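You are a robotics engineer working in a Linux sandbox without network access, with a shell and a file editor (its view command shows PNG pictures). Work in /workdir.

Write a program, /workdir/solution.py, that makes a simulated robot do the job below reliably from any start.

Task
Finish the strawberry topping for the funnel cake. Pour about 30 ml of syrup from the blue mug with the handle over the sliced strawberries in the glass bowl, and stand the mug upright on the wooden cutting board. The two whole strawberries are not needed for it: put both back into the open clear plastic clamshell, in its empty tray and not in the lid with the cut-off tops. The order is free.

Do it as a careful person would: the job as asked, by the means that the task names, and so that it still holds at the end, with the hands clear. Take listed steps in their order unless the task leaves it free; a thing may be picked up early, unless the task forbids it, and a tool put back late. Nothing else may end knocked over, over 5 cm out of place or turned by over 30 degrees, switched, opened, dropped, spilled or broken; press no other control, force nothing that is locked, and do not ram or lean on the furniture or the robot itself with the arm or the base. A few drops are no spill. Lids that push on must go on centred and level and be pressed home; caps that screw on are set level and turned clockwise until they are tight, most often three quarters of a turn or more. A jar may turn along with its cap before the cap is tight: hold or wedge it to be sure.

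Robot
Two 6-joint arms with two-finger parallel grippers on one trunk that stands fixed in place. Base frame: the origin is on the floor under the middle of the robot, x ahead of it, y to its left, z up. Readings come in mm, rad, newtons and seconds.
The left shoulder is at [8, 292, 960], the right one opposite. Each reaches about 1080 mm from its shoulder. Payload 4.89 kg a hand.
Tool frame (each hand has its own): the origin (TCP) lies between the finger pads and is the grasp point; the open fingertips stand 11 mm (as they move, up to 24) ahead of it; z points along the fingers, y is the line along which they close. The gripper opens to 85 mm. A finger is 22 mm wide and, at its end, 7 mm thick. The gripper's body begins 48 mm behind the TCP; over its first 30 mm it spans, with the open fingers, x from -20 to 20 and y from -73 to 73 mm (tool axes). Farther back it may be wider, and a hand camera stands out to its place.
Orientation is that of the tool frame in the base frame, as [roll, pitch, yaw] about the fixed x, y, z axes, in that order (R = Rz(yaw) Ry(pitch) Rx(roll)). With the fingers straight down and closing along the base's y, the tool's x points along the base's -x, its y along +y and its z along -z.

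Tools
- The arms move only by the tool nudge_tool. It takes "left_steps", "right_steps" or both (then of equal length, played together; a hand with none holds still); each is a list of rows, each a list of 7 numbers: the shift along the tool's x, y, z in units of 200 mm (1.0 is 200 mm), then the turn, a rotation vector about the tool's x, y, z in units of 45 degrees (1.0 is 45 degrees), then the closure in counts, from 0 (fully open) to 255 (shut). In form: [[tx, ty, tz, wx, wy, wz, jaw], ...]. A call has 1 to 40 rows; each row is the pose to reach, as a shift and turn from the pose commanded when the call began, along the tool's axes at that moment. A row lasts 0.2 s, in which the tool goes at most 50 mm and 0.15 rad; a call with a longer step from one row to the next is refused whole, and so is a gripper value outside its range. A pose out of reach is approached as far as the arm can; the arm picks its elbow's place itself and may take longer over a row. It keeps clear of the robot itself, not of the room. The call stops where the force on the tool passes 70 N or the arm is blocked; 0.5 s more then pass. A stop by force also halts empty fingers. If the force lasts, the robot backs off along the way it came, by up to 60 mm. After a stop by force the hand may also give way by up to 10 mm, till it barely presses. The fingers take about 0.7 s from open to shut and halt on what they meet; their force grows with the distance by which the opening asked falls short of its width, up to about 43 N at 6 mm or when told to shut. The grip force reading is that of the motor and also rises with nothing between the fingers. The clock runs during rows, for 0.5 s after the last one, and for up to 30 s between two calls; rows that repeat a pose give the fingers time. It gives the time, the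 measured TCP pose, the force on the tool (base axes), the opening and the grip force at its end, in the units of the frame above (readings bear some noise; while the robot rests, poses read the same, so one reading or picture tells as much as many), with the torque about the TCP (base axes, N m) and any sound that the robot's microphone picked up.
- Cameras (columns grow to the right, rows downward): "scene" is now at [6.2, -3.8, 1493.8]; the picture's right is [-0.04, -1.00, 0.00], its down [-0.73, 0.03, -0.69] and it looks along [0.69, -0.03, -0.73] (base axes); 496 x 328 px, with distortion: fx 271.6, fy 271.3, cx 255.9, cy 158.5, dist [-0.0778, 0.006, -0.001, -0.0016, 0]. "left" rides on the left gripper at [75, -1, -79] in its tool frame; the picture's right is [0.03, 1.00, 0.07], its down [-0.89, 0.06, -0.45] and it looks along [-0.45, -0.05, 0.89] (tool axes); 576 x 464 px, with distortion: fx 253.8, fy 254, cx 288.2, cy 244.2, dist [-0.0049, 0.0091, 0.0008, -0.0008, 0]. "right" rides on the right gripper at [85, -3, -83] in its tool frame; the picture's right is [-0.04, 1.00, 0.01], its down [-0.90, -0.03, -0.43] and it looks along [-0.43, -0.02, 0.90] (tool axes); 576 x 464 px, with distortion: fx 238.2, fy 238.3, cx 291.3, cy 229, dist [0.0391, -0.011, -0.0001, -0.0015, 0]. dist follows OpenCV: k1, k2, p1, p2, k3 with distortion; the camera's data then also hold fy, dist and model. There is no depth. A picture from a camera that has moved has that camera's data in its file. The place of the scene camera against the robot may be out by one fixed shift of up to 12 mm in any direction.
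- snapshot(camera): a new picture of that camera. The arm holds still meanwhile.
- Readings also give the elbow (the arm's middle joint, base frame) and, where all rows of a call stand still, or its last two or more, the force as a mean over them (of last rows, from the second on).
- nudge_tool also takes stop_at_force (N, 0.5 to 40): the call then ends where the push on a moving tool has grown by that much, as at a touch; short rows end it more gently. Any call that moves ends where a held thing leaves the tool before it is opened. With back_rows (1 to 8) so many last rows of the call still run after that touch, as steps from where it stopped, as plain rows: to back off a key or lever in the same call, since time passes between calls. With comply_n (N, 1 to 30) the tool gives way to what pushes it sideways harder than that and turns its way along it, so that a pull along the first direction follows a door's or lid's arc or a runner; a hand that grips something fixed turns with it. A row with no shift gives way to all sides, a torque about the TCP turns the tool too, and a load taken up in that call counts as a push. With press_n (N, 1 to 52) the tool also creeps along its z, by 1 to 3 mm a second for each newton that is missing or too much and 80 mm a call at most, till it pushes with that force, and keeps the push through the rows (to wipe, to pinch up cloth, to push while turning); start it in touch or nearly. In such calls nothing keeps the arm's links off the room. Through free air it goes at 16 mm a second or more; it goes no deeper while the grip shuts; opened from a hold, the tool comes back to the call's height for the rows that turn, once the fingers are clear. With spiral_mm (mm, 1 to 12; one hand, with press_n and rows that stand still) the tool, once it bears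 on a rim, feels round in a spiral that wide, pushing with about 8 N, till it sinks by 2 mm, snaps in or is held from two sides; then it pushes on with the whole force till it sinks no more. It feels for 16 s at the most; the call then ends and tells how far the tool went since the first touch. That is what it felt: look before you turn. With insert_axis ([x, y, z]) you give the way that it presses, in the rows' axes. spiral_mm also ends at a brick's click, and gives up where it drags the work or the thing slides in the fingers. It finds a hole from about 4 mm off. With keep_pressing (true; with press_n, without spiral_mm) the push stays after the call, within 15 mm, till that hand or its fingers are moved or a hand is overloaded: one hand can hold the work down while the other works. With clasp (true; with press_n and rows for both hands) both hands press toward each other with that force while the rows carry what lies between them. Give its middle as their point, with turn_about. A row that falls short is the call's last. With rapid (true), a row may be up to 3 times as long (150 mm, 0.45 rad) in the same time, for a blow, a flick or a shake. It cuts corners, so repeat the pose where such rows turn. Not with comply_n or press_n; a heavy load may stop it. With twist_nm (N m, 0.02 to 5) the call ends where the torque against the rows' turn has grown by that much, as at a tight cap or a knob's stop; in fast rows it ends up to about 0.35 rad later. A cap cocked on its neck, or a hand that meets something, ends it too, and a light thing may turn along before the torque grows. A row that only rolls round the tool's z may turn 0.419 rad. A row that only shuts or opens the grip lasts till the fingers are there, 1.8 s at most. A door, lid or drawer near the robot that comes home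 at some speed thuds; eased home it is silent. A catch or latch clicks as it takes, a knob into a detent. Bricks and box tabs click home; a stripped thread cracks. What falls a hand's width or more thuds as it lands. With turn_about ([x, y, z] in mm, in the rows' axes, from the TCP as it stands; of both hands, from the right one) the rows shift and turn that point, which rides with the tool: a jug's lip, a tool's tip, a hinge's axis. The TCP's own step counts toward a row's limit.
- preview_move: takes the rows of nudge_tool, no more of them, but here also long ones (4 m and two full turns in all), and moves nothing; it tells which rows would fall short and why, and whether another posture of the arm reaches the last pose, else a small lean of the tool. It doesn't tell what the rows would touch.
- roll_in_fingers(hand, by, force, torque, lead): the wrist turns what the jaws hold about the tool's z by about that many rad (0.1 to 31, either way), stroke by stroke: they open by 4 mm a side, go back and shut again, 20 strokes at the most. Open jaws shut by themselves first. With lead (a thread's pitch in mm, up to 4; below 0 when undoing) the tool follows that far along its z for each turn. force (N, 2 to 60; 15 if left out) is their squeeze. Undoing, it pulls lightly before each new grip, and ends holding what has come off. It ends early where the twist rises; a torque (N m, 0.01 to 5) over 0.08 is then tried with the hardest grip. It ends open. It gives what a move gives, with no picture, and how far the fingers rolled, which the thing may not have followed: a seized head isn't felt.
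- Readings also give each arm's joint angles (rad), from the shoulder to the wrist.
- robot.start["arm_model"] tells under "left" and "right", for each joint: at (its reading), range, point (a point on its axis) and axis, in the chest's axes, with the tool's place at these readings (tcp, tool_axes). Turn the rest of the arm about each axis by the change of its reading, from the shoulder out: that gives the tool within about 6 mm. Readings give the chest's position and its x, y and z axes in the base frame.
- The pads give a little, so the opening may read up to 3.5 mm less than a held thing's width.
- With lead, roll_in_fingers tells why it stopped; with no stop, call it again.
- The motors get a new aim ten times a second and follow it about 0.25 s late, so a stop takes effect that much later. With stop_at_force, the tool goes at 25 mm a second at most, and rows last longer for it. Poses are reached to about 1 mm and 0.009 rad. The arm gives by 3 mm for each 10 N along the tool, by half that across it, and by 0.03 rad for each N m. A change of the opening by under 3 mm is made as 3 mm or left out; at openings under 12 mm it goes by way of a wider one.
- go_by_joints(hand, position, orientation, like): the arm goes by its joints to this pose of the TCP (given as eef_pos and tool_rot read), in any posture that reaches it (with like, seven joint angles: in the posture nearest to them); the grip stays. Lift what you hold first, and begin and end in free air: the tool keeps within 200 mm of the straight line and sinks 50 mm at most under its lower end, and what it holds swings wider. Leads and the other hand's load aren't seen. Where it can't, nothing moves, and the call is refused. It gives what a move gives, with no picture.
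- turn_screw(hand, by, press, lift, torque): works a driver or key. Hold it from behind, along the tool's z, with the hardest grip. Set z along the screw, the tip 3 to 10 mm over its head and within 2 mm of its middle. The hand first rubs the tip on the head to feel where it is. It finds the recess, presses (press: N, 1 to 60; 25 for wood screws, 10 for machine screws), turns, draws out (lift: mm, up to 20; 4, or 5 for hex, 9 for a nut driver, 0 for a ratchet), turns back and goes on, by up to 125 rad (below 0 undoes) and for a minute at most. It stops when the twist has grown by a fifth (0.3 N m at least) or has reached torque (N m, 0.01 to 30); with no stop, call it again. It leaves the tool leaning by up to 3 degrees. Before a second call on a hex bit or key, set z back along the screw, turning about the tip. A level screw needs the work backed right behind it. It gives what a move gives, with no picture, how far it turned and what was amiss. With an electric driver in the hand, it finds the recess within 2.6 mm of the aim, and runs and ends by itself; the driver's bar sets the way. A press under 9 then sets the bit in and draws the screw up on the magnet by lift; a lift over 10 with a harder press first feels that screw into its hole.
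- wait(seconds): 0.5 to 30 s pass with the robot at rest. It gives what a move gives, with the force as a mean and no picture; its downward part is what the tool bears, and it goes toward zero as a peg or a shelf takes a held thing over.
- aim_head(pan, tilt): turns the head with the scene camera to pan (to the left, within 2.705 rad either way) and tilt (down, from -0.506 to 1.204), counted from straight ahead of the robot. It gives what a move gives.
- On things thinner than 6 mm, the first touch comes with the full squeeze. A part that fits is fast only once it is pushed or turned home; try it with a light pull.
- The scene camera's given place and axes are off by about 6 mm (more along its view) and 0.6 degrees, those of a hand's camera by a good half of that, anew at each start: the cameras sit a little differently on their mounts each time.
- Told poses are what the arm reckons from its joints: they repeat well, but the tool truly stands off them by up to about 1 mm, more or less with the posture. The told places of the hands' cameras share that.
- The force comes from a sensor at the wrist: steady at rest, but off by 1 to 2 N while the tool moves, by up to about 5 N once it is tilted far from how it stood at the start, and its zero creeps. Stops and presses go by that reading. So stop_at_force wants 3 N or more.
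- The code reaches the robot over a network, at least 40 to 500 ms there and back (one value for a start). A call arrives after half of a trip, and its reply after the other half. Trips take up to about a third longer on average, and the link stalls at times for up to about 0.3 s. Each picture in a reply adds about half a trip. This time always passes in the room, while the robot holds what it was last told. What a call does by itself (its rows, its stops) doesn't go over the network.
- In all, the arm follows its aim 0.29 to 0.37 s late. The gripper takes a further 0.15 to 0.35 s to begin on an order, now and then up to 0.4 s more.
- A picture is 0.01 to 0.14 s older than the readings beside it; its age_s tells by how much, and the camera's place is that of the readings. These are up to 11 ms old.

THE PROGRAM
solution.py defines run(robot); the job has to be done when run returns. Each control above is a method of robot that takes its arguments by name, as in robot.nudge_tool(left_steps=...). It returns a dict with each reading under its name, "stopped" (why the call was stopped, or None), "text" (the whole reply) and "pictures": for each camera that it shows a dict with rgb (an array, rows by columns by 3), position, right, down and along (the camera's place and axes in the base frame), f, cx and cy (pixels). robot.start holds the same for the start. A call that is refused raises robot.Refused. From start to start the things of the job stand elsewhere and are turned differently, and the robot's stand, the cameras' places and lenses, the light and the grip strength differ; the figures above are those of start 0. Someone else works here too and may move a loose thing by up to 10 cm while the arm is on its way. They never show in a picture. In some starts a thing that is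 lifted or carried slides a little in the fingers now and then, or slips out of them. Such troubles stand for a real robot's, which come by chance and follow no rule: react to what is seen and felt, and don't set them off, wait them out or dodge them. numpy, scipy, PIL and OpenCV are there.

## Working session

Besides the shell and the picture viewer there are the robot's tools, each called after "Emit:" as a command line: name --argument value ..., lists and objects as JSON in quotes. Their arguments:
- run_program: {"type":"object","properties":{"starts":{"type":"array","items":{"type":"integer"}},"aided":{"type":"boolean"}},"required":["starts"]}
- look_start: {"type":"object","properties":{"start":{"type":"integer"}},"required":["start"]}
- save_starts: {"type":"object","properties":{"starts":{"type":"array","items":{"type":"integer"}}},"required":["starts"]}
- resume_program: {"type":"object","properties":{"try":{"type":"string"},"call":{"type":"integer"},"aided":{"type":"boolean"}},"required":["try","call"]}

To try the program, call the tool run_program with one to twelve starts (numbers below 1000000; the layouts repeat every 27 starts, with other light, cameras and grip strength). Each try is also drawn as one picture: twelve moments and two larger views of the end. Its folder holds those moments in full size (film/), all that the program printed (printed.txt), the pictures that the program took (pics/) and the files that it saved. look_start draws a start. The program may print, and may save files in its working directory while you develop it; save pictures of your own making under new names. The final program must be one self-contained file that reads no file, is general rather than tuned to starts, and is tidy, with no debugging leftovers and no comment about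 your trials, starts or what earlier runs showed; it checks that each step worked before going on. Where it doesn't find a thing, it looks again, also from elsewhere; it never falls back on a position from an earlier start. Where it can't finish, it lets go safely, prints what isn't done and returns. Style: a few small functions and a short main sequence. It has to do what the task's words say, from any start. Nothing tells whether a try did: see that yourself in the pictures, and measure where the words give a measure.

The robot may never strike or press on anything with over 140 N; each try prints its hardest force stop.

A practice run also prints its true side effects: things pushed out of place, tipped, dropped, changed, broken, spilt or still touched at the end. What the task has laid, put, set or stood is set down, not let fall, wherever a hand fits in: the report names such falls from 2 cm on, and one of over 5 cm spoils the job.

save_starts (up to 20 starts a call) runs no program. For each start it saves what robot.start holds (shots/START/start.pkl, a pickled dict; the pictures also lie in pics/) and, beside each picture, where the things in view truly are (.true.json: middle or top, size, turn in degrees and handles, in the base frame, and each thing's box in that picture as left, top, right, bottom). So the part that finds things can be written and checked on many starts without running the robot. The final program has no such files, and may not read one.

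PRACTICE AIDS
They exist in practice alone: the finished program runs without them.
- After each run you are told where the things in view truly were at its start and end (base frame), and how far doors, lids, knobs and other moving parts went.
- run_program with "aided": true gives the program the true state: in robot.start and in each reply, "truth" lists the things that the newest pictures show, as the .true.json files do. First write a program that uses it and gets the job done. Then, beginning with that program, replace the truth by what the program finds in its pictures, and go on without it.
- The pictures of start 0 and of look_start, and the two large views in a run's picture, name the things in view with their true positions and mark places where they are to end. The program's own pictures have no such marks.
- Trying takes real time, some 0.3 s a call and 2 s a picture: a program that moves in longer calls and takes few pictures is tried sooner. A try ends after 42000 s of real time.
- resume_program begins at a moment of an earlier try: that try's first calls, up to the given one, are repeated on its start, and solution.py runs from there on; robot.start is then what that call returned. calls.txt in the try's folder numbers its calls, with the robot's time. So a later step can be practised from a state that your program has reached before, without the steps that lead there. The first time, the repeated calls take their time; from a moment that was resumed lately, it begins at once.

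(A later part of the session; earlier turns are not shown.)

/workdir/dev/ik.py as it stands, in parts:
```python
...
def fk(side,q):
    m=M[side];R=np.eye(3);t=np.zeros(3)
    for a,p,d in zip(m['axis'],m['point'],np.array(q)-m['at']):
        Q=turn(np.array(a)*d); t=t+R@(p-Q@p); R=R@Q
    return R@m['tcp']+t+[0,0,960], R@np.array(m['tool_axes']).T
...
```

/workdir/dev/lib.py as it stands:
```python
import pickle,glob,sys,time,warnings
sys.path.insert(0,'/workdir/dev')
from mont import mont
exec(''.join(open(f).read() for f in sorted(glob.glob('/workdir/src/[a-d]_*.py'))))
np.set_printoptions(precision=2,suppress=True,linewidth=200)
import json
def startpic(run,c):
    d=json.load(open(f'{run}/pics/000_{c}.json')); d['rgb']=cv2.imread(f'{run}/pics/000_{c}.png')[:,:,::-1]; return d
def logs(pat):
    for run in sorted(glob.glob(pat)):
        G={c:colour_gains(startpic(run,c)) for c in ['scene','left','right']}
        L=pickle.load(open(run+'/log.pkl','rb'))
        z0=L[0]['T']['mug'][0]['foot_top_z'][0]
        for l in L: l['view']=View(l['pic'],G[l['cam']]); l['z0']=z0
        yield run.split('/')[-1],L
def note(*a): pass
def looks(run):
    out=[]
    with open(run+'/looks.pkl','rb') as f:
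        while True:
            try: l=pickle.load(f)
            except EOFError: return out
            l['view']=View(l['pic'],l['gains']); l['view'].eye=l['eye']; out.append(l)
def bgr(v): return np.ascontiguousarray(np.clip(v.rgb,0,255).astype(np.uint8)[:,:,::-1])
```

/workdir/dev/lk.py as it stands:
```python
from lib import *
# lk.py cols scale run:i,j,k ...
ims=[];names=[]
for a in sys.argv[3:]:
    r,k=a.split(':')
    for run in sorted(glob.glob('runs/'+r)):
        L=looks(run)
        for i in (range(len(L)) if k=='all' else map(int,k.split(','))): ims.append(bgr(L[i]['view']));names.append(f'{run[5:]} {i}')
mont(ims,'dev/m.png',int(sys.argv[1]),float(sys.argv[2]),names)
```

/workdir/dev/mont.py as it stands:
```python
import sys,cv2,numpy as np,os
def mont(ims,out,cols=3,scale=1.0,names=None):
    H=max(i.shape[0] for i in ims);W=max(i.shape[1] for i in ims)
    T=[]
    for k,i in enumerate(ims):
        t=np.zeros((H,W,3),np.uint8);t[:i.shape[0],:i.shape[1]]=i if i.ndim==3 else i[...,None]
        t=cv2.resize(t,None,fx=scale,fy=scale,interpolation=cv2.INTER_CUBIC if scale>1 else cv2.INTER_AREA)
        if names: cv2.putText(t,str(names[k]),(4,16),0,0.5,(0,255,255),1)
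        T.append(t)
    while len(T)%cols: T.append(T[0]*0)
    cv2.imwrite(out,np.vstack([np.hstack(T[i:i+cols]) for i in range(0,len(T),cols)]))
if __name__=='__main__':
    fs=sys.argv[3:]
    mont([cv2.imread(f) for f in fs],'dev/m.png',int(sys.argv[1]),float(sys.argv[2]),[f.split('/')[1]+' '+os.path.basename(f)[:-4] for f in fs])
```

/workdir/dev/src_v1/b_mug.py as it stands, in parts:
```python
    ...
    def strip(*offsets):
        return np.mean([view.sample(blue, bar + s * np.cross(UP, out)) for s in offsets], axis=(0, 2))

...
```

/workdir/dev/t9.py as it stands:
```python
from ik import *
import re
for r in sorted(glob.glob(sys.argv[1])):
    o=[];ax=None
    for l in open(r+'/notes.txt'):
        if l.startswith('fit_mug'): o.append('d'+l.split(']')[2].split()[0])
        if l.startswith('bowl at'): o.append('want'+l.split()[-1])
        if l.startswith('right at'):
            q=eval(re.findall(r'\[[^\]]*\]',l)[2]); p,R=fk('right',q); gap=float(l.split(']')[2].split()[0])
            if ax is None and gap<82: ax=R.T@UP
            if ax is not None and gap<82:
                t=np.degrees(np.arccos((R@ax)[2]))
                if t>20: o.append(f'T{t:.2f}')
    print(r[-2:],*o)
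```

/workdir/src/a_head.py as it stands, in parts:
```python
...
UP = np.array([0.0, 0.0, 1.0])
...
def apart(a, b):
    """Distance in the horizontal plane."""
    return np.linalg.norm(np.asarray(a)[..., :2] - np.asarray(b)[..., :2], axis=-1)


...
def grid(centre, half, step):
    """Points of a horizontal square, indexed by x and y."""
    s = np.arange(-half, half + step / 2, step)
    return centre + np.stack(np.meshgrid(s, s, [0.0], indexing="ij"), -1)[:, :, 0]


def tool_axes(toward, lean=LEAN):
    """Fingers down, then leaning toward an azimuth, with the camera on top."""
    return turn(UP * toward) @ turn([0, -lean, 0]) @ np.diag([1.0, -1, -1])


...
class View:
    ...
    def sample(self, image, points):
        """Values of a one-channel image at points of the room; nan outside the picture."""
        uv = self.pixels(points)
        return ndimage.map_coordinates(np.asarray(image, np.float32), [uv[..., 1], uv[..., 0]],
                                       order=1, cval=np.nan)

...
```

```bash
cd /workdir && cat > dev/t16.py <<'E'
import glob,re,sys
for r in sorted(glob.glob(sys.argv[1])):
    o=[];last=None
    for l in open(r+'/notes.txt'):
        if l.startswith('berry'): o.append('\n   '+l.strip()[6:60]+' |'); on=True
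        if l.startswith('TROUBLE'): o.append(l.strip()[:40])
        if l.startswith('left at') and o:
            g,f=map(float,l.split(']')[2].split()[:2])
            if g<33.5: o.append(f'{g}/{f}'+('L' if 'left the' in l else ''))
    print(r,*o)
E
python3 dev/t16.py 'runs/014*' | cut -c1-230; ls -la --time-style=full-iso runs/014_start59/pics/*.png | awk '{print $7,$9}' | sed 's/\..* runs.*pics\// /' | tr '\n' ';'
```

```text
runs/014_start54 
   [594.1  19.  920.8] 28.39 35.48 -179.01 slant 2.48 -26 | 32.4/0.1 29.7/0.8 27.9/6.4 27.9/6.1 27.6/6.2 27.6/5.9 27.6/6.2 27.6/5.9 TROUBLE a place is out of reach TROUBLE a place is out of reach TROUBLE a place is out of reach TR
runs/014_start59 
   [520.1 148.5 926.4] 27.7 31.98 58.31 slant 1.58 -28.12 | 32.5/0.1 29.1/0.0 26.4/0.1 24.8/4.8 24.8/5.0 24.8/5.1 24.8/4.5 24.8/5.0 24.8/4.9 
   [544.2 -60.7 926.4] 28.49 37.12 173.5 slant 2.48 -26.5 | 31.9/0.1 29.4/0.2 27.9/5.3 27.9/4.8 27.9/5.4 27.9/4.9 27.9/5.5 27.9/5.1
runs/014_start61 
   [576.8  28.  910. ] 28.0 36.1 179.47 slant 2.48 -25.64 | 32.4/0.1 29.7/0.5 29.7/0.1 24.8/4.9 24.8/4.0 24.8/4.7 24.8/4.5 24.8/3.9 24.8/4.1 
   [715.6 206.6 910. ] 24.63 32.03 -152.44 slant 2.33 -14 | TROUBLE the strawberry has been moved 
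   [715.6 206.4 910. ] 24.73 31.54 -154.64 slant 2.38 -13 | TROUBLE the strawberry has been moved 
   [715.6 206.4 910. ] 24.73 31.99 -149.94 slant 2.28 -14 | TROUBLE the strawberry has been moved 
   [884.9 188.3 910. ] 29.42 33.18 86.08 slant 0.98 -29.9 | 32.4/0.0 29.7/0.1 26.7/0.3 23.2/1.2 17.6/0.4 15.9/0.1 TROUBLE the fingers missed the strawberr 30.0/0.0 30.0/0.0 
   [886.5 185.2 910. ] 30.4 32.26 98.58 slant 0.98 -29.96 | 32.1/0.0 29.2/0.1 26.5/0.2 23.2/0.3 20.5/0.1 15.7/0.0 TROUBLE the fingers missed the strawberr 30.0/0.1 30.0/0.0 
   [886.6 184.  910. ] 29.8 33.0 94.67 slant 1.08 -29.76 | 32.4/0.0 29.2/0.0 26.5/0.1 22.4/0.2 18.4/0.6 15.7/0.1 TROUBLE the fingers missed the strawberr 29.2/0.0 29.7/0.1 
   [888.8 183.2 910. ] 29.69 32.45 87.55 slant 1.08 -29.7 | 32.1/0.0 28.9/0.0 25.9/0.2 23.2/0.1 19.2/0.9 16.7/1.1 TROUBLE the fingers missed the strawberr 30.5/0.1 30.5/0.0 
   [893.4 184.1 910. ] 29.75 31.67 80.75 slant 1.08 -29.7 | 32.7/0.0 29.7/0.0 25.7/0.1 21.9/0.5 18.1/0.2 15.1/0.7 TROUBLE the fingers missed the strawberr 29.2/0.1 29.2/0.1 
   [892.9 182.4 910. ] 29.3 32.94 89.5 slant 1.08 -29.76 | 32.4/0.0 29.2/0.1 26.5/0.0 23.5/0.1 18.9/0.0 14.9/0.0 TROUBLE the fingers missed the strawberr 28.9/0.1 28.9/0.1
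runs/014_start63 
   [524.6 -79.8 923.2] 27.37 35.91 176.58 slant 2.38 -27. | 32.3/0.1 29.6/0.8 27.9/4.8 27.9/4.7 27.9/5.0 27.9/4.9 27.9/5.2 27.9/4.7 
   [691.5  83.7 923.2] 24.13 31.78 74.09 slant 1.38 -27.9 | TROUBLE the strawberry has been moved 
   [691.9  84.  923.2] 23.36 31.68 78.05 slant 1.28 -28.7 | TROUBLE the strawberry has been moved 
   [691.8  83.6 923.2] 23.45 31.69 77.66 slant 1.28 -28.3 | TROUBLE the strawberry has been moved 
   [691.5  83.8 923.2] 24.22 31.76 74.03 slant 1.38 -27.9 | TROUBLE the strawberry has been moved 
   [691.9  83.7 923.2] 23.61 31.78 76.67 slant 1.33 -28.3 | 32.3/0.1 29.2/0.0 26.5/0.6 24.8/6.1 24.8/5.5 24.8/5.3 24.8/5.4 24.8/5.3 24.8/5.4
runs/014_start64 
   [609.9  71.2 926.7] 27.24 35.91 -176.8 slant 2.53 -26. | 32.5/0.0 29.6/0.1 28.4/3.3 28.4/3.3 28.1/3.6 28.1/3.6 28.1/3.9 28.1/3.4 
   [513.3 330.1 926.7] 23.21 31.35 114.63 slant 0.93 -29. | TROUBLE the strawberry has been moved 
   [513.4 330.2 926.7] 23.19 31.55 110.83 slant 1.03 -28. | TROUBLE the strawberry has been moved 
   [513.1 330.1 926.7] 22.31 31.11 113.51 slant 0.98 -29. | TROUBLE the strawberry has been moved 
   [512.6 330.2 926.7] 22.97 31.5 110.1 slant 1.03 -29.5 | 32.0/0.1 29.1/0.0 26.4/0.2 24.8/6.0 24.8/5.0 24.8/5.4 24.8/6.0 24.8/6.1 24.8/5.8
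runs/014_start65 
   [503.8  20.8 911.1] 25.78 33.03 156.3 slant 2.83 -25.8 | 32.3/0.0 29.1/0.2 26.4/0.1 24.8/5.9 24.8/6.4 24.8/6.6 24.8/6.6 24.8/6.5 24.8/6.0 
   [561.7  -9.6 911.1] 28.75 37.97 -179.28 slant 2.43 -26 | 32.0/0.2 29.6/0.6 28.0/7.0 28.0/6.4 28.0/6.3 28.0/6.7 28.0/6.2 28.0/6.6
runs/014_start66 
   [593.1 -40.7 919.3] 27.45 37.64 175.6 slant 2.48 -25.4 | 32.4/0.0 29.5/0.4 28.1/6.5 28.1/6.8 28.1/6.7 28.1/6.1 28.1/6.5 28.1/6.8 
   [441.8 -29.9 919.3] 26.75 30.8 82.12 slant 0.83 -29.07 | TROUBLE the strawberry has been moved 
   [441.6 -30.2 919.3] 26.05 31.55 86.51 slant 0.78 -28.6 | TROUBLE the strawberry has been moved 
   [441.9 -29.8 919.3] 26.86 31.2 84.54 slant 0.78 -28.49 | TROUBLE the strawberry has been moved 
   [441.6 -30.  919.3] 26.08 31.04 85.27 slant 0.78 -29.2 | 32.4/0.1 29.2/0.2 26.5/0.2 22.3/0.0L 21.2/6.9 21.2/7.3 20.9/6.7 20.9/6.7 20.9/6.3 20.9/6.7
runs/014_start67 TROUBLE the bowl is not in sight TROUBLE the bowl is not in sight TROUBLE the bowl is not in sight
runs/014_start68 
   [464.5   1.  920.7] 26.44 35.81 -179.13 slant 2.33 -26 | 32.5/0.1 29.7/0.8 28.0/3.9 28.0/4.2 28.0/4.2 28.0/4.1 28.0/4.5 28.0/4.6 
   [497.3 204.2 920.7] 23.18 30.4 134.62 slant 0.33 -28.5 | TROUBLE the strawberry has been moved 
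   [497.  204.4 920.7] 23.25 30.62 136.55 slant 0.28 -27. | 31.8/0.0 29.0/0.0 26.2/0.3 25.2/5.0 25.2/4.5 25.2/4.1 25.2/4.1 25.2/4.4 25.2/4.7 TROUBLE a place is out of reach
runs/014_start82 
   [569.9  35.1 909.6] 27.44 36.61 -177.44 slant 2.43 -25 | 32.5/0.0 29.7/0.3 26.3/0.1L 23.2/1.8 22.1/9.9 22.1/10.0 22.1/9.7 22.1/10.1 22.1/9.5 22.1/9.5 
   [409.  226.  909.6] 26.31 31.22 -161.4 slant 2.33 -26. | TROUBLE the strawberry has been moved 
   [409.4 226.2 909.6] 26.38 30.98 -160.19 slant 2.28 -26 | TROUBLE the strawberry has been moved 
   [409.6 226.3 909.6] 26.14 30.83 -158.78 slant 2.28 -26 | 32.5/0.0 29.1/0.0 26.3/0.7 23.2/0.1L 20.4/0.5 18.8/10.0 18.8/9.9 18.8/10.2 18.8/9.7 18.8/9.8 18.8/10.3
runs/014_start83 
   [522.5  51.2 914.8] 26.75 31.58 179.56 slant 2.48 -26. | TROUBLE the strawberry has been moved 
   [522.9  51.3 914.8] 27.19 30.93 -177.39 slant 0.98 -29 | 32.4/0.0 29.7/0.5 26.9/0.1 26.9/8.7 26.9/9.2 26.9/8.6 26.9/8.8 26.9/9.4 26.9/9.3 
   [519.  -54.5 914.8] 27.86 36.75 173.3 slant 2.48 -25.5 | 32.9/0.1 29.9/0.0 28.1/3.9 28.1/3.7 28.1/4.2 28.1/4.0 28.1/3.7 28.1/4.2
runs/014_start85 
   [ 543.1 -105.8  910.9] 26.85 35.4 171.13 slant 2.48 -2 | 32.4/0.0 29.6/0.6 27.9/4.7 27.9/3.9 27.9/4.8 27.9/5.1 27.9/5.2 27.9/5.0 
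   [476.1  24.8 910.9] 22.81 30.59 141.18 slant 3.08 -24. | 32.4/0.0 29.2/0.1 26.4/0.3 25.2/4.0 25.2/4.1 25.2/3.7 25.2/4.5 25.2/4.0 25.2/4.0
00:00:00 000_left.png;00:00:00 000_right.png;00:00:00 000_scene.png;00:00:00 004_right.png;00:00:00 006_right.png;00:00:00 014_right.png;00:00:00 018_right.png;00:00:00 022_left.png;00:00:00 024_left.png;00:00:00 026_left.png;00:00:00 029_left.png;00:00:00 031_left.png;00:00:00 034_left.png;00:00:00 037_left.png;00:00:00 043_left.png;00:00:00 057_left.png;00:00:00 081_left.png;00:00:00 092_left.png;00:00:00 095_left.png;00:00:00 098_left.png;00:00:00 104_left.png;00:00:00 117_left.png;00:00:00 140_left.png;00:00:00 150_left.png;00:00:00 154_right.png;00:00:00 156_right.png;00:00:00 159_right.png;00:00:00 162_right.png;00:00:00 164_right.png;00:00:00 167_right.png;00:00:00 170_right.png;00:00:00 172_right.png;00:00:00 177_right.png;00:00:00 180_right.png;00:00:00 185_right.png;00:00:00 190_right.png;00:00:00 198_right.png;
```

```bash
cd /workdir && python3 dev/lk.py 6 0.5 014_start82:0,1,4,5,6,7,8,9,10,11,12,13,14,15,22,23,24,25,26,27 014_start67:0,1,2,3; grep -n -B3 "TROUBLE a place" runs/014_start54/notes.txt | grep -v LOOK| cut -c1-200 | head -30; grep -n -B3 "TROUBLE a place" runs/014_start68/notes.txt | grep -v LOOK| cut -c1-200
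```

```text
91-left at [ 791.6  396.5 1211.8] err [-0.5 -0.4  1.6] 85.2 0.0 [-0.344, 0.394, 0.0, 1.066, 1.606, 0.976, 1.827] [0.5, 0.4, -1.0] None
93-left at [ 801.1  -53.1 1206.4] err [-1.6 58.5 -3.8] 85.2 0.1 [0.26, 1.0, 0.0, 0.051, 1.258, 0.993, 1.939] [0.6, 0.1, -1.1] None
94:TROUBLE a place is out of reach
--
110-left at [ 791.   397.1 1210.1] err [-1.1  0.2 -0.1] 85.2 0.0 [-0.349, 0.387, 0.0, 1.084, 1.621, 0.967, 1.827] [0.2, 0.2, -0.4] None
112-left at [ 799.9  -53.3 1206.3] err [-2.8 58.3 -3.9] 85.2 0.0 [0.262, 1.014, 0.0, 0.023, 1.241, 0.995, 1.936] [0.5, 1.2, -0.9] None
113:TROUBLE a place is out of reach
--
129-left at [ 792.   397.7 1212. ] err [-0.1  0.8  1.8] 85.2 0.1 [-0.346, 0.394, 0.0, 1.065, 1.604, 0.979, 1.831] [0.4, 1.1, -0.8] None
131-left at [ 798.9  -53.7 1208.1] err [-3.8 57.9 -2.1] 85.2 0.1 [0.26, 0.998, 0.0, 0.047, 1.251, 0.991, 1.934] [1.4, 0.5, -1.3] None
132:TROUBLE a place is out of reach
--
209-fit_mug [ 793.9 -212.1 1015.8] [ 0.2 -0.2] 57.85 120 112
210-right at [ 802.6 -224.7 1071.2] err [-10.8  -8.4  13.4] 85.2 0.0 [-0.054, 1.096, 0.0, 0.056, 0.703, 1.143, 0.717] [-0.4, 0.5, -1.2] None
211:TROUBLE a place is out of reach
--
226-fit_mug [ 793.4 -212.  1023.6] [ 0.2 -0.2] 58.19 120 115
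227-right at [ 801.3 -225.6 1071.7] err [-11.6  -9.3  13.9] 85.2 0.1 [-0.054, 1.066, 0.0, 0.117, 0.735, 1.141, 0.71] [-0.3, 0.7, -0.7] None
228:TROUBLE a place is out of reach
--
245-left at [ 792.7  396.3 1211.4] err [ 0.6 -0.6  1.2] 85.2 0.0 [-0.342, 0.396, 0.0, 1.063, 1.609, 0.983, 1.833] [0.1, 0.7, -0.6] None
247-left at [ 800.   -52.5 1210. ] err [-2.7 59.1 -0.2] 85.2 0.1 [0.258, 1.012, 0.0, 0.019, 1.237, 0.984, 1.936] [1.0, 0.6, -1.3] None
248:TROUBLE a place is out of reach
--
264-left at [ 791.1  397.6 1211.2] err [-1.   0.7  1. ] 85.2 0.0 [-0.346, 0.394, 0.0, 1.065, 1.602, 0.983, 1.831] [0.1, 0.6, -1.1] None
266-left at [ 799.6  -53.8 1210.1] err [-3.1 57.8 -0.1] 85.2 0.1 [0.26, 0.988, 0.0, 0.068, 1.271, 0.99, 1.937] [0.6, 0.4, -0.6] None
267:TROUBLE a place is out of reach
--
283-left at [ 791.9  397.5 1210.5] err [-0.2  0.6  0.3] 85.2 0.1 [-0.347, 0.394, 0.0, 1.068, 1.607, 0.974, 1.822] [0.8, -0.1, -1.0] None
285-left at [ 801.5  -52.6 1207.3] err [-1.2 59.  -2.9] 85.2 0.0 [0.26, 0.963, 0.0, 0.127, 1.309, 0.995, 1.941] [1.0, 0.3, -0.6] None
161-left at [987.5 285.2 934.4] err [0.1 0.  0.1] 41.3 0.0 [-0.01, 1.216, 0.0, 0.227, 1.609, 1.527, 2.908] [-0.3, 0.5, -0.4] None
162-left at [986.8 284.3 959.8] err [-1.  -0.7  0.1] 41.3 0.1 [-0.009, 1.243, 0.0, 0.113, 1.529, 1.527, 2.908] [0.1, 0.6, -0.3] None
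163-left at [980.5 286.8 988.5] err [  2.9  -0.5 -30.3] 41.3 0.0 [-0.012, 1.251, 0.0, 0.019, 1.447, 1.527, 2.906] [-0.4, -0.2, -0.3] None
164:TROUBLE a place is out of reach
```

View /workdir/dev/m.png

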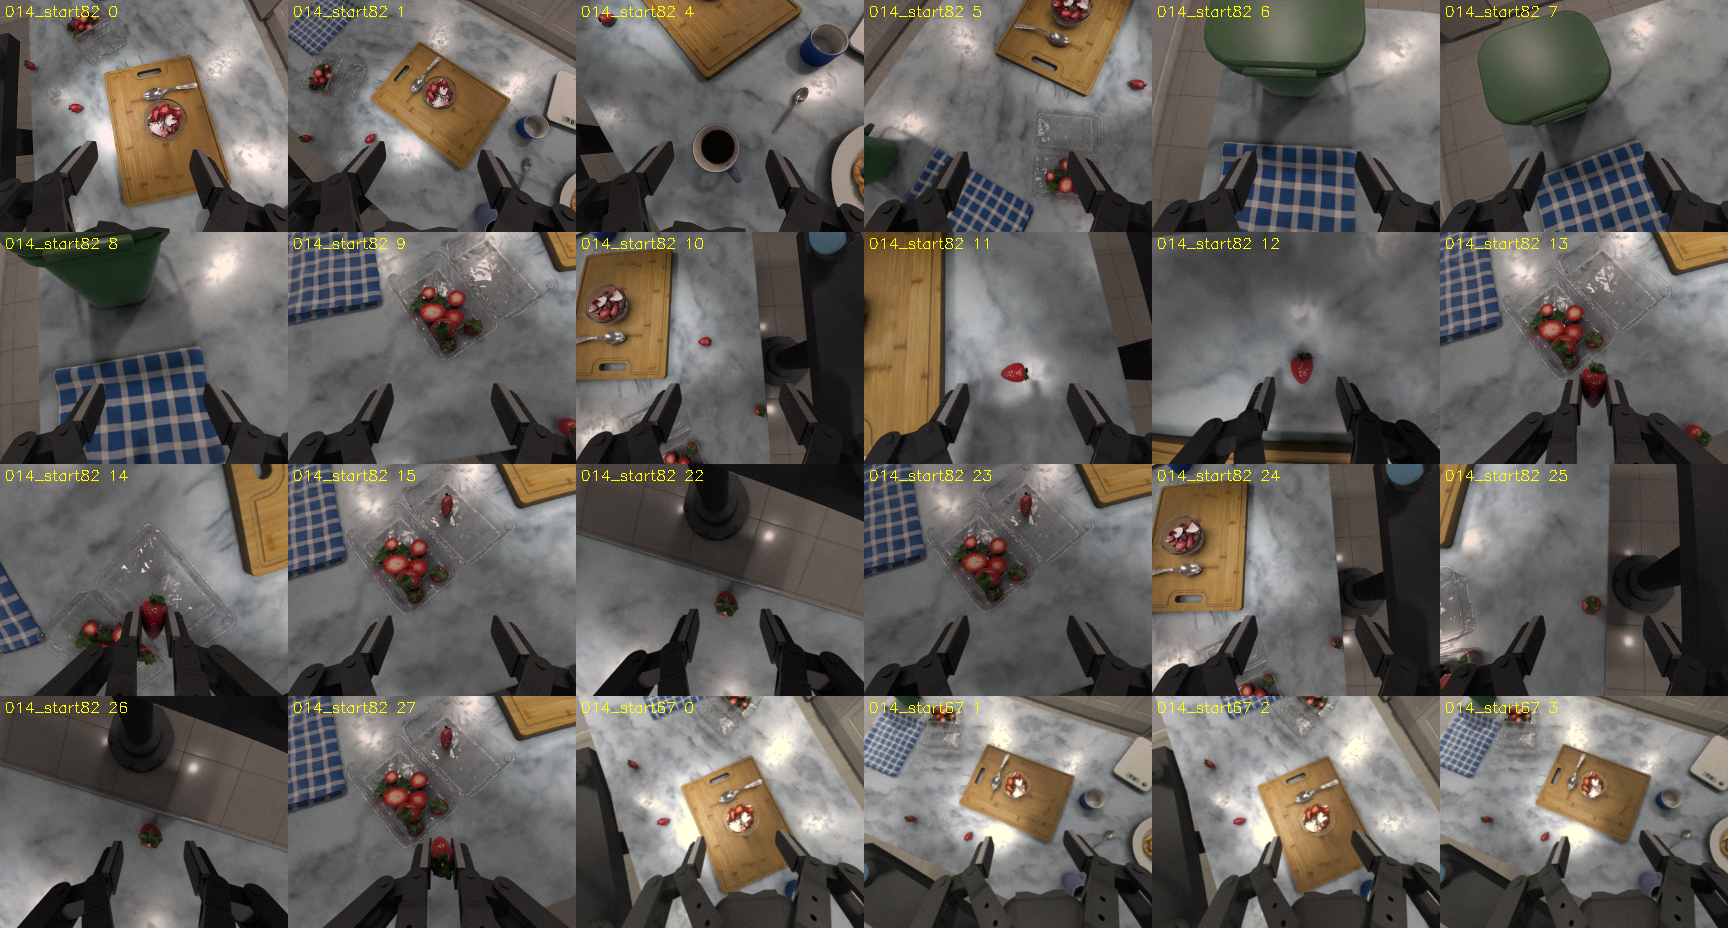

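```bash
cd /workdir && python3 dev/t9.py 'runs/014*' 2>/dev/null | cut -c1-200; for r in runs/014*; do echo $r $(grep -E "^grip|^bowl \[" $r/notes.txt | sed -E 's/bowl \[[^]]*\]/bowl/' | tr '\n' ' '); done | cut -c1-300; python3 - <<'E'
import cv2,numpy as np,glob
ims=[cv2.imread(f'runs/014_start{s}/film.png')[600:,:640] for s in (54,64,61,63)]
cv2.imwrite('dev/m.png',np.vstack([np.hstack(ims[:2]),np.hstack(ims[2:])]))
E
```

```text
54 d54.08 d53.62 d54.18 d54.01 d54.2 d54.21 d54.03 d54.03 T49.01 want63.14 T61.34 T63.20 d58.36 d58.46 d57.85 d58.19 d58.07 d58.07 d58.18 d58.03 d58.09 d58.16
59 d49.24 d49.26 d49.67 d49.3 d49.39 d49.55 d49.32 d50.3 T45.86 want60.05 T58.63 T59.63 d57.68 d57.33
61 d49.78 d49.87 d49.45 d49.08 d48.9 d48.89 d48.43 d48.9 T45.84 want59.91 T58.09 T60.30 d55.49 d56.79
63 d58.75 d58.87 d58.71 d58.5 d59.1 d59.12 d58.68 d58.95 T51.47 want66.35 T64.47 T66.07 d67.34 d66.4
64 d55.32 d55.35 d55.82 d55.62 d55.7 d55.51 d55.66 d55.43 T50.01 want64.27 T62.63 T64.41 d64.61 d64.13
65 d57.67 d57.54 d58.03 d58.05 d58.74 d58.76 d58.43 d58.53 T51.78 want65.94 T64.33 T65.98 d68.45 d67.54
66 d50.66 d50.44 d50.6 d50.54 d50.25 d50.27 d50.49 d50.31 T47.37 want60.76 T60.60 T61.21 d57.89 d58.24
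67
68 d53.62 d53.37 d53.34 d53.89 d54.18 d54.41 d54.1 d54.31 T48.71 want62.81 T61.23 T62.39 d62.1 d61.37
82 d54.1 d53.7 d54.24 d53.93 d54.52 d54.71 d54.03 d54.13 T48.66 want63.13 T61.09 T62.87 d61.46 d61.23
83 d47.83 d48.01 d48.23 d48.25 d48.39 d48.4 d48.56 d48.58 T45.32 want59.25 T57.70 T59.05 d55.73 d56.02
85 d55.85 d56.04 d55.66 d55.33 d55.31 d55.15 d54.91 d54.61 T49.99 want64.11 T61.98 T64.68 d65.49 d64.47
runs/014_start54 grip [0.3 0.2 0. ] -0.0 ml 131.48 grip [-0.4 0.2 0.8] -0.21 ml 131.48 bowl [-4.6 1.6 0. ] bowl [-0.1 -6.1 0. ] grip [-0.7 0. 4.2] -4.42 ml 114.73 bowl [ 2.4 -4.6 0. ]
runs/014_start59 grip [-0.1 -0.3 0.3] -0.09 ml 149.73 grip [-0.2 0.1 -0.3] -0.74 ml 145.91 bowl [ 1.6 -2.1 0. ] bowl [ 3.1 -7.1 0. ] grip [ 0.3 -0.3 -0.6] -0.05 ml 117.34 bowl [5.1 1.6 0. ]
runs/014_start61 grip [-0.3 -0.1 0.6] 0.11 ml 153.17 grip [-1. -0.2 2.2] 0.12 ml 151.34 bowl [1.8 2.6 0. ] bowl [ 2.4 -8. 0. ] grip [-3.6 0.1 6.1] -1.92 ml 125.83 bowl [5.8 1. 0. ]
runs/014_start63 grip [-0.1 -0. -0.2] 0.06 ml 113.49 grip [-0.5 0.2 -0.5] 0.09 ml 112.43 bowl [-2.9 -0.4 0. ] bowl [-4.3 -3.6 0. ] grip [-0.1 0.4 0.4] -0.88 ml 79.97 bowl [ 5.4 -1.8 0. ]
runs/014_start64 grip [-1.8 -0.1 2.3] -0.8 ml 125.15 grip [-1.8 0.2 2.5] -0.6 ml 126.06 bowl [-7.1 -0.9 0. ] bowl [ 0.8 -7.3 0. ] grip [-1.9 -0. 2.3] -1.09 ml 90.51 bowl [10.3 1.2 0. ]
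runs/014_start65 grip [-0.5 -0.4 -0.2] -0.14 ml 114.44 grip [-0.3 0.1 0.1] -0.0 ml 114.05 bowl [ 0.9 -4.3 0. ] bowl [-3.9 -3.3 0. ] grip [-0.4 -0.2 0. ] 0.3 ml 75.67 bowl [ 4.9 -1.8 0. ]
runs/014_start66 grip [-2.1 0.2 1.8] -0.97 ml 145.17 grip [-5.3 0.1 4.3] -1.86 ml 145.86 bowl [-0. 4.8 0. ] bowl [-3.6 -1.3 0. ] grip [-5.4 -0.2 4.4] -1.62 ml 116.52 bowl [-1.4 5.5 0. ]
runs/014_start67
runs/014_start68 grip [0.1 0. 0.3] 0.19 ml 131.21 grip [ 0.3 -0.3 0.1] 0.3 ml 130.39 bowl [-5. 7.5 0. ] bowl [-6.8 -3.1 0. ] grip [ 0.4 -0.1 -0.2] 0.19 ml 100.23 bowl [8.8 5.2 0. ]
runs/014_start82 grip [-3.3 -0.4 1.9] -1.11 ml 131.48 grip [-3.1 -0.1 1.5] -1.14 ml 131.09 bowl [ 3.5 -0.9 0. ] bowl [ 0.7 -9. 0. ] grip [-2.9 0.2 2. ] -0.88 ml 102.73 bowl [4.9 5.9 0. ]
runs/014_start83 grip [ 0.2 0.3 -0.1] -0.14 ml 152.65 grip [-0.2 0.2 -0.2] 0.03 ml 152.57 bowl [-3.4 9.4 0. ] bowl [ -1.1 -11.4 0. ] grip [-0.2 0.2 -0.4] 0.43 ml 124.92 bowl [ 5.9 -0.4 0. ]
runs/014_start85 grip [-0.2 -0.1 0.2] -0.06 ml 128.08 grip [-0.4 -0. 0.2] -0.12 ml 129.24 bowl [-1.9 6.1 0. ] bowl [-2.7 -7.5 0. ] grip [-0.3 -0.1 0.3] -0.07 ml 87.14 bowl [12. 1.8 0. ]
```

View /workdir/dev/m.png

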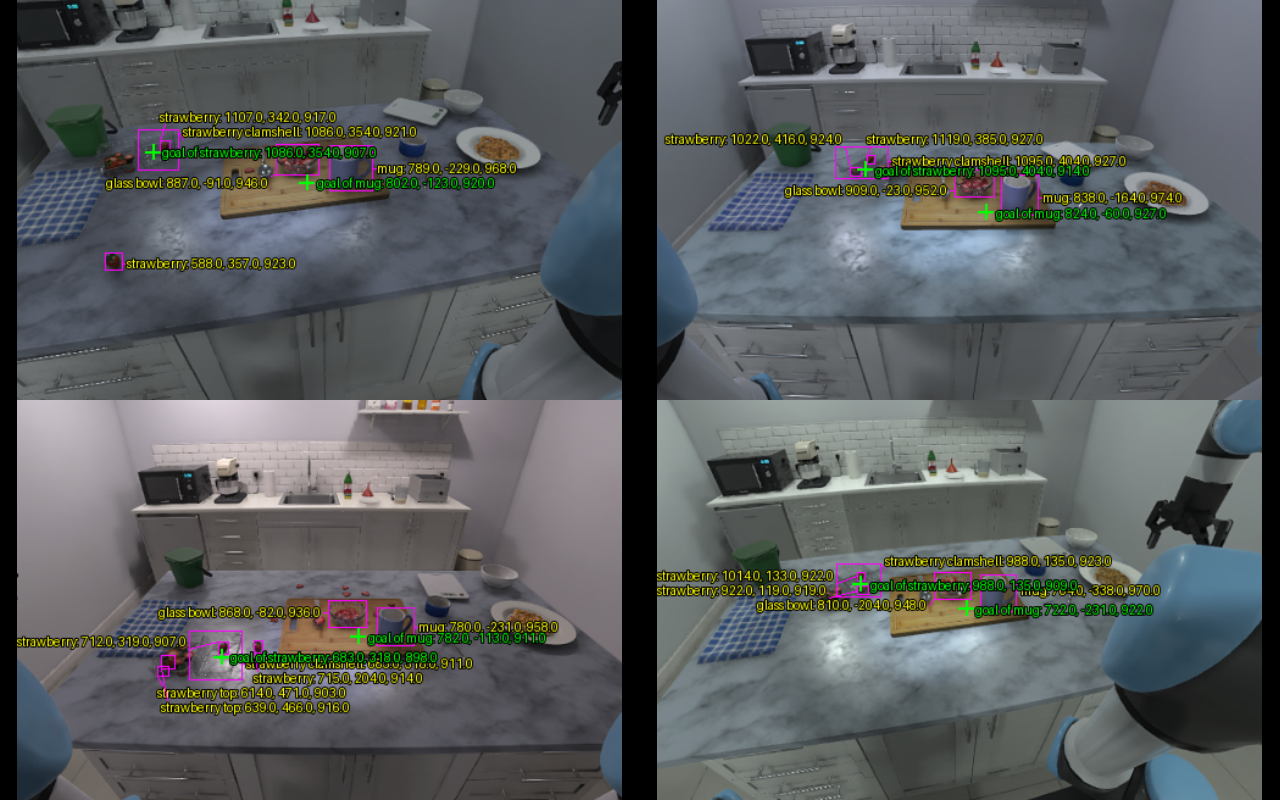

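```bash
cd /workdir && grep "bowl at ready" runs/014*/notes.txt; cat > dev/t17.py <<'E'
from ik import *
import re
corners = np.array([[11, 47, 12], [12, 52, -20], [20, 68, -34], [20, 73, -48], [20, 73, -78], [38, 40, -90],[38,38,-160]])
edge = np.concatenate([np.linspace(a, b, 8) for a, b in zip(corners, corners[1:])])
H=np.concatenate([edge * [x, y, 1] for x in (-1, 1) for y in (-1, 1)])
for r in sorted(glob.glob(sys.argv[1])):
    o=[]
    for l in open(r+'/notes.txt'):
        if l.startswith('bowl [') and not o: bowl=np.array(l.split('[')[1].split(']')[0].split(),float); o.append('')
        if l.startswith('right at') and o:
            g=re.findall(r'\[[^\]]*\]',l); q=eval(g[2]); _,R=fk('right',q); p=np.array(g[0][1:-1].split(),float)
            t=np.degrees(np.arccos(min(1,(R@tool_axes(0.).T@UP)[2])))
            gap=float(l.split(']')[2].split()[0])
            if t>40 and gap<82:
                h=p+H@R.T; k=h[:,2].argmin()
                o.append(f'T{t:.0f} low {h[k,2]-bowl[2]:.0f} r {apart(h[k],bowl):.0f} F{g[3]}')
    print(r[-2:],*o)
E
python3 dev/t17.py 'runs/014*'; ls runs/014_start64/film runs/014_start54/film; grep -n "LOOK" runs/014_start64/notes.txt | wc -l; grep -n -A22 "bowl at ready" runs/014_start64/notes.txt | cut -c1-170
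```

```text
runs/014_start54/notes.txt:bowl at ready side 1.01 brim 57.69 tilt 63.14
runs/014_start59/notes.txt:bowl at ready side 1.01 brim 54.82 tilt 60.05
runs/014_start61/notes.txt:bowl at ready side 1.01 brim 54.68 tilt 59.91
runs/014_start63/notes.txt:bowl at ready side 1.01 brim 60.61 tilt 66.35
runs/014_start64/notes.txt:bowl at ready side 1.01 brim 58.73 tilt 64.27
runs/014_start65/notes.txt:bowl at ready side 1.01 brim 60.24 tilt 65.94
runs/014_start66/notes.txt:bowl at ready side 1.01 brim 55.49 tilt 60.76
runs/014_start68/notes.txt:bowl at ready side 1.01 brim 57.39 tilt 62.81
runs/014_start82/notes.txt:bowl at ready side 1.01 brim 57.69 tilt 63.13
runs/014_start83/notes.txt:bowl at ready side 1.01 brim 54.05 tilt 59.25
runs/014_start85/notes.txt:bowl at ready side 1.01 brim 58.58 tilt 64.11
54  T49 low 30 r 52 F[0.4, -0.2, -3.6] T61 low 18 r 37 F[0.7, -0.3, -3.8] T63 low 19 r 36 F[1.2, 0.0, -3.9]
59  T46 low 32 r 52 F[0.2, 0.0, -4.1] T59 low 19 r 36 F[1.2, 0.0, -4.1] T60 low 19 r 36 F[1.3, 0.1, -3.7]
61  T46 low 36 r 49 F[-1.1, -2.5, -4.2] T58 low 23 r 33 F[-0.6, -1.7, -4.6] T60 low 22 r 34 F[-1.3, -2.2, -4.4]
63  T52 low 26 r 53 F[0.0, 1.1, -4.1] T65 low 18 r 37 F[0.5, 0.7, -3.5] T66 low 20 r 37 F[1.1, 0.4, -3.5]
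64  T50 low 31 r 50 F[-1.8, -1.1, -2.3] T63 low 20 r 33 F[-1.2, -0.4, -3.8] T64 low 21 r 34 F[-1.2, -1.0, -3.5]
65  T51 low 27 r 54 F[-2.1, 0.2, -6.2] T64 low 19 r 37 F[-1.5, 0.1, -6.9] T66 low 19 r 37 F[-1.7, 0.4, -7.2]
66  T47 low 36 r 47 F[-1.2, 0.1, -5.6] T61 low 22 r 32 F[-1.5, 0.8, -5.6] T61 low 22 r 31 F[-1.0, 0.4, -5.6]
67
68  T49 low 30 r 53 F[-1.4, 1.9, -1.2] T61 low 19 r 36 F[-1.5, 2.1, -1.2] T62 low 19 r 38 F[-1.2, 1.8, -1.0]
82  T49 low 31 r 49 F[-0.8, 0.3, -3.3] T61 low 19 r 33 F[-0.2, -0.2, -2.8] T63 low 20 r 34 F[-0.1, -0.2, -2.2]
83  T45 low 34 r 52 F[0.7, 0.6, -4.8] T58 low 21 r 36 F[1.1, 0.2, -4.9] T59 low 22 r 35 F[1.1, 0.4, -4.8]
85  T50 low 29 r 53 F[-2.9, -1.5, -3.4] T62 low 19 r 37 F[-3.3, -1.9, -4.0] T65 low 19 r 38 F[-3.5, -2.9, -3.6]
runs/014_start54/film:
00_0s.png
01_25s.png
02_57s.png
03_86s.png
04_114s.png
05_150s.png
06_205s.png
07_259s.png
08_326s.png
09_409s.png
10_507s.png
11_622s.png

runs/014_start64/film:
00_0s.png
01_20s.png
02_48s.png
03_68s.png
04_87s.png
05_114s.png
06_137s.png
07_177s.png
08_212s.png
09_254s.png
10_320s.png
11_361s.png
57
201:bowl at ready side 1.01 brim 58.73 tilt 64.27
202-right at [ 943.9  -50.7 1041. ] err [ 0.9  0.1 -0.3] 79.2 21.9 [0.323, 0.909, 0.0, 0.913, 2.658, 1.841, 1.649] [-1.2, -0.4, -3.8] None
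203-right at [ 941.7  -51.1 1042.3] err [-0.7 -0.9 -0.1] 79.2 22.0 [0.33, 0.908, 0.0, 0.93, 2.693, 1.864, 1.632] [-1.2, -1.0, -3.5] None
204-right at [ 828.9 -151.6 1066.5] err [0.7 0.  0.7] 79.2 21.6 [-0.003, 0.649, 0.0, 1.037, 1.798, 0.97, 1.765] [-0.8, 0.3, -2.6] None
205-LOOK 45 []
206-fit_mug [ 829.2 -152.4 1086.5] [-0.5 -1.1] 64.61 94 118
207-grip [-1.9 -0.   2.3] -1.09 ml 90.51
208-bowl [915.4 -16.3 976.7] [10.3  1.2  0. ]
209-right at [ 830.  -148.8 1066.1] err [ 0.1  0.1 -0.4] 79.2 22.3 [-0.002, 0.658, 0.0, 1.023, 1.784, 0.963, 1.768] [-0.6, 1.1, -2.4] None
210-right at [ 829.9 -148.9 1012.1] err [-0.1 -0.1  0.4] 79.2 21.7 [-0.002, 0.682, 0.0, 1.122, 1.908, 0.963, 1.768] [-1.3, 1.4, -2.2] None
211-right at [ 830.5 -149.2 1002.1] err [ 0.6 -0.3 10.4] 79.2 21.3 [-0.002, 0.689, 0.0, 1.134, 1.929, 0.967, 1.768] [-1.9, 1.2, -0.3] stopped in row 10 (right hand): the 
212-right at [ 830.6 -149.1 1002. ] err [ 0.1  0.1 -0.1] 85.2 0.1 [0.0, 0.689, 0.0, 1.134, 1.929, 0.969, 1.768] [-1.5, 1.3, 1.5] None
213-right at [ 829.9 -149.2 1072. ] err [-0.7 -0.1  0. ] 85.2 0.1 [0.0, 0.656, 0.0, 1.009, 1.772, 0.969, 1.768] [-0.7, 0.3, 1.3] None
214-right at [ 826.9 -168.9 1064. ] err [0.  0.5 0.3] 85.2 0.0 [-0.028, 0.634, 0.0, 1.068, 1.803, 0.965, 1.745] [-1.1, 1.4, 2.1] None
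215-LOOK 46 []
216-fit_mug [ 830.7 -147.8 1021.7] [ 0.  -0.5] 64.13 120 114
217-right at [ 398.8 -599.8 1249.2] err [-1.2  0.2 -0.8] 85.2 0.1 [-0.846, -0.272, 0.0, 1.527, 1.258, 1.569, 0.497] [0.2, 0.6, 0.1] None
218-left at [ 916.8  366.7 1038.5] err [-1.5  2.8 -1.9] 85.2 0.1 [-0.143, 0.634, 0.0, 1.25, 2.473, 1.403, 2.897] [-1.3, 0.3, -2.3] None
219-LOOK 47 []
220-tray score 13.85 7.06
221-tray [1093.1  401.2  908.7] -116.0 [(array([1121.7,  400.2,  926.7]), 1053.0, 28.267749426873998, 45.94135898312041)]
222-left at [ 507.2  146.9 1209.6] err [ 1.8 -1.9 -0.8] 85.2 0.2 [0.002, -0.113, 0.0, 1.623, 1.532, 0.963, 1.607] [0.3, -1.4, -1.4] None
223-LOOK 48 []
```

```bash
cd /workdir && cat > dev/t18.py <<'E'
from lib import *
ims=[];names=[]
for run in sorted(glob.glob(sys.argv[1])):
    ks=[];after=False;bowl=None
    for l in open(run+'/notes.txt'):
        if l.startswith('bowl [') and bowl is None: bowl=np.array(l.split('[')[1].split(']')[0].split(),float)
        if l.startswith('bowl at'): after=True
        if l.startswith('LOOK') and after: ks.append(int(l.split()[1]))
    if not ks: continue
    L=looks(run)
    for k in ks[:2]:
        v=L[k]['view']; g=grid(bowl-15*UP,110,0.75)[::-1,::-1]
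        im=np.stack([np.nan_to_num(v.sample(v.rgb[...,c],g)) for c in (2,1,0)],-1).clip(0,255).astype(np.uint8)
        ims.append(np.ascontiguousarray(im));names.append(f'{run[5:]} {k}')
mont(ims,'dev/m.png',6,1.0,names)
E
python3 dev/t18.py 'runs/014*'; grep -n -E "^(1[89][0-9]|20[0-9]) " runs/014_start64/calls.txt | cut -d: -f2 | tr '\n' ';'
```

```text
180 267.1 s nudge_tool;181 270.0 s nudge_tool;182 272.6 s nudge_tool;183 274.3 s nudge_tool;184 276.2 s nudge_tool;185 277.1 s nudge_tool;186 277.1 s snapshot;187 281.4 s nudge_tool;188 286.8 s nudge_tool;189 286.8 s snapshot;190 294.1 s nudge_tool;191 294.2 s snapshot;192 296.5 s nudge_tool;193 296.6 s snapshot;194 300.1 s nudge_tool;195 300.1 s snapshot;196 303.1 s nudge_tool;197 303.1 s snapshot;198 303.4 s preview_move;199 306.3 s nudge_tool;200 306.4 s snapshot;201 306.7 s preview_move;202 308.2 s nudge_tool;203 309.9 s nudge_tool;204 311.4 s nudge_tool;205 311.4 s snapshot;206 316.1 s nudge_tool;207 317.6 s nudge_tool;208 318.9 s nudge_tool;209 320.2 s nudge_tool;
```

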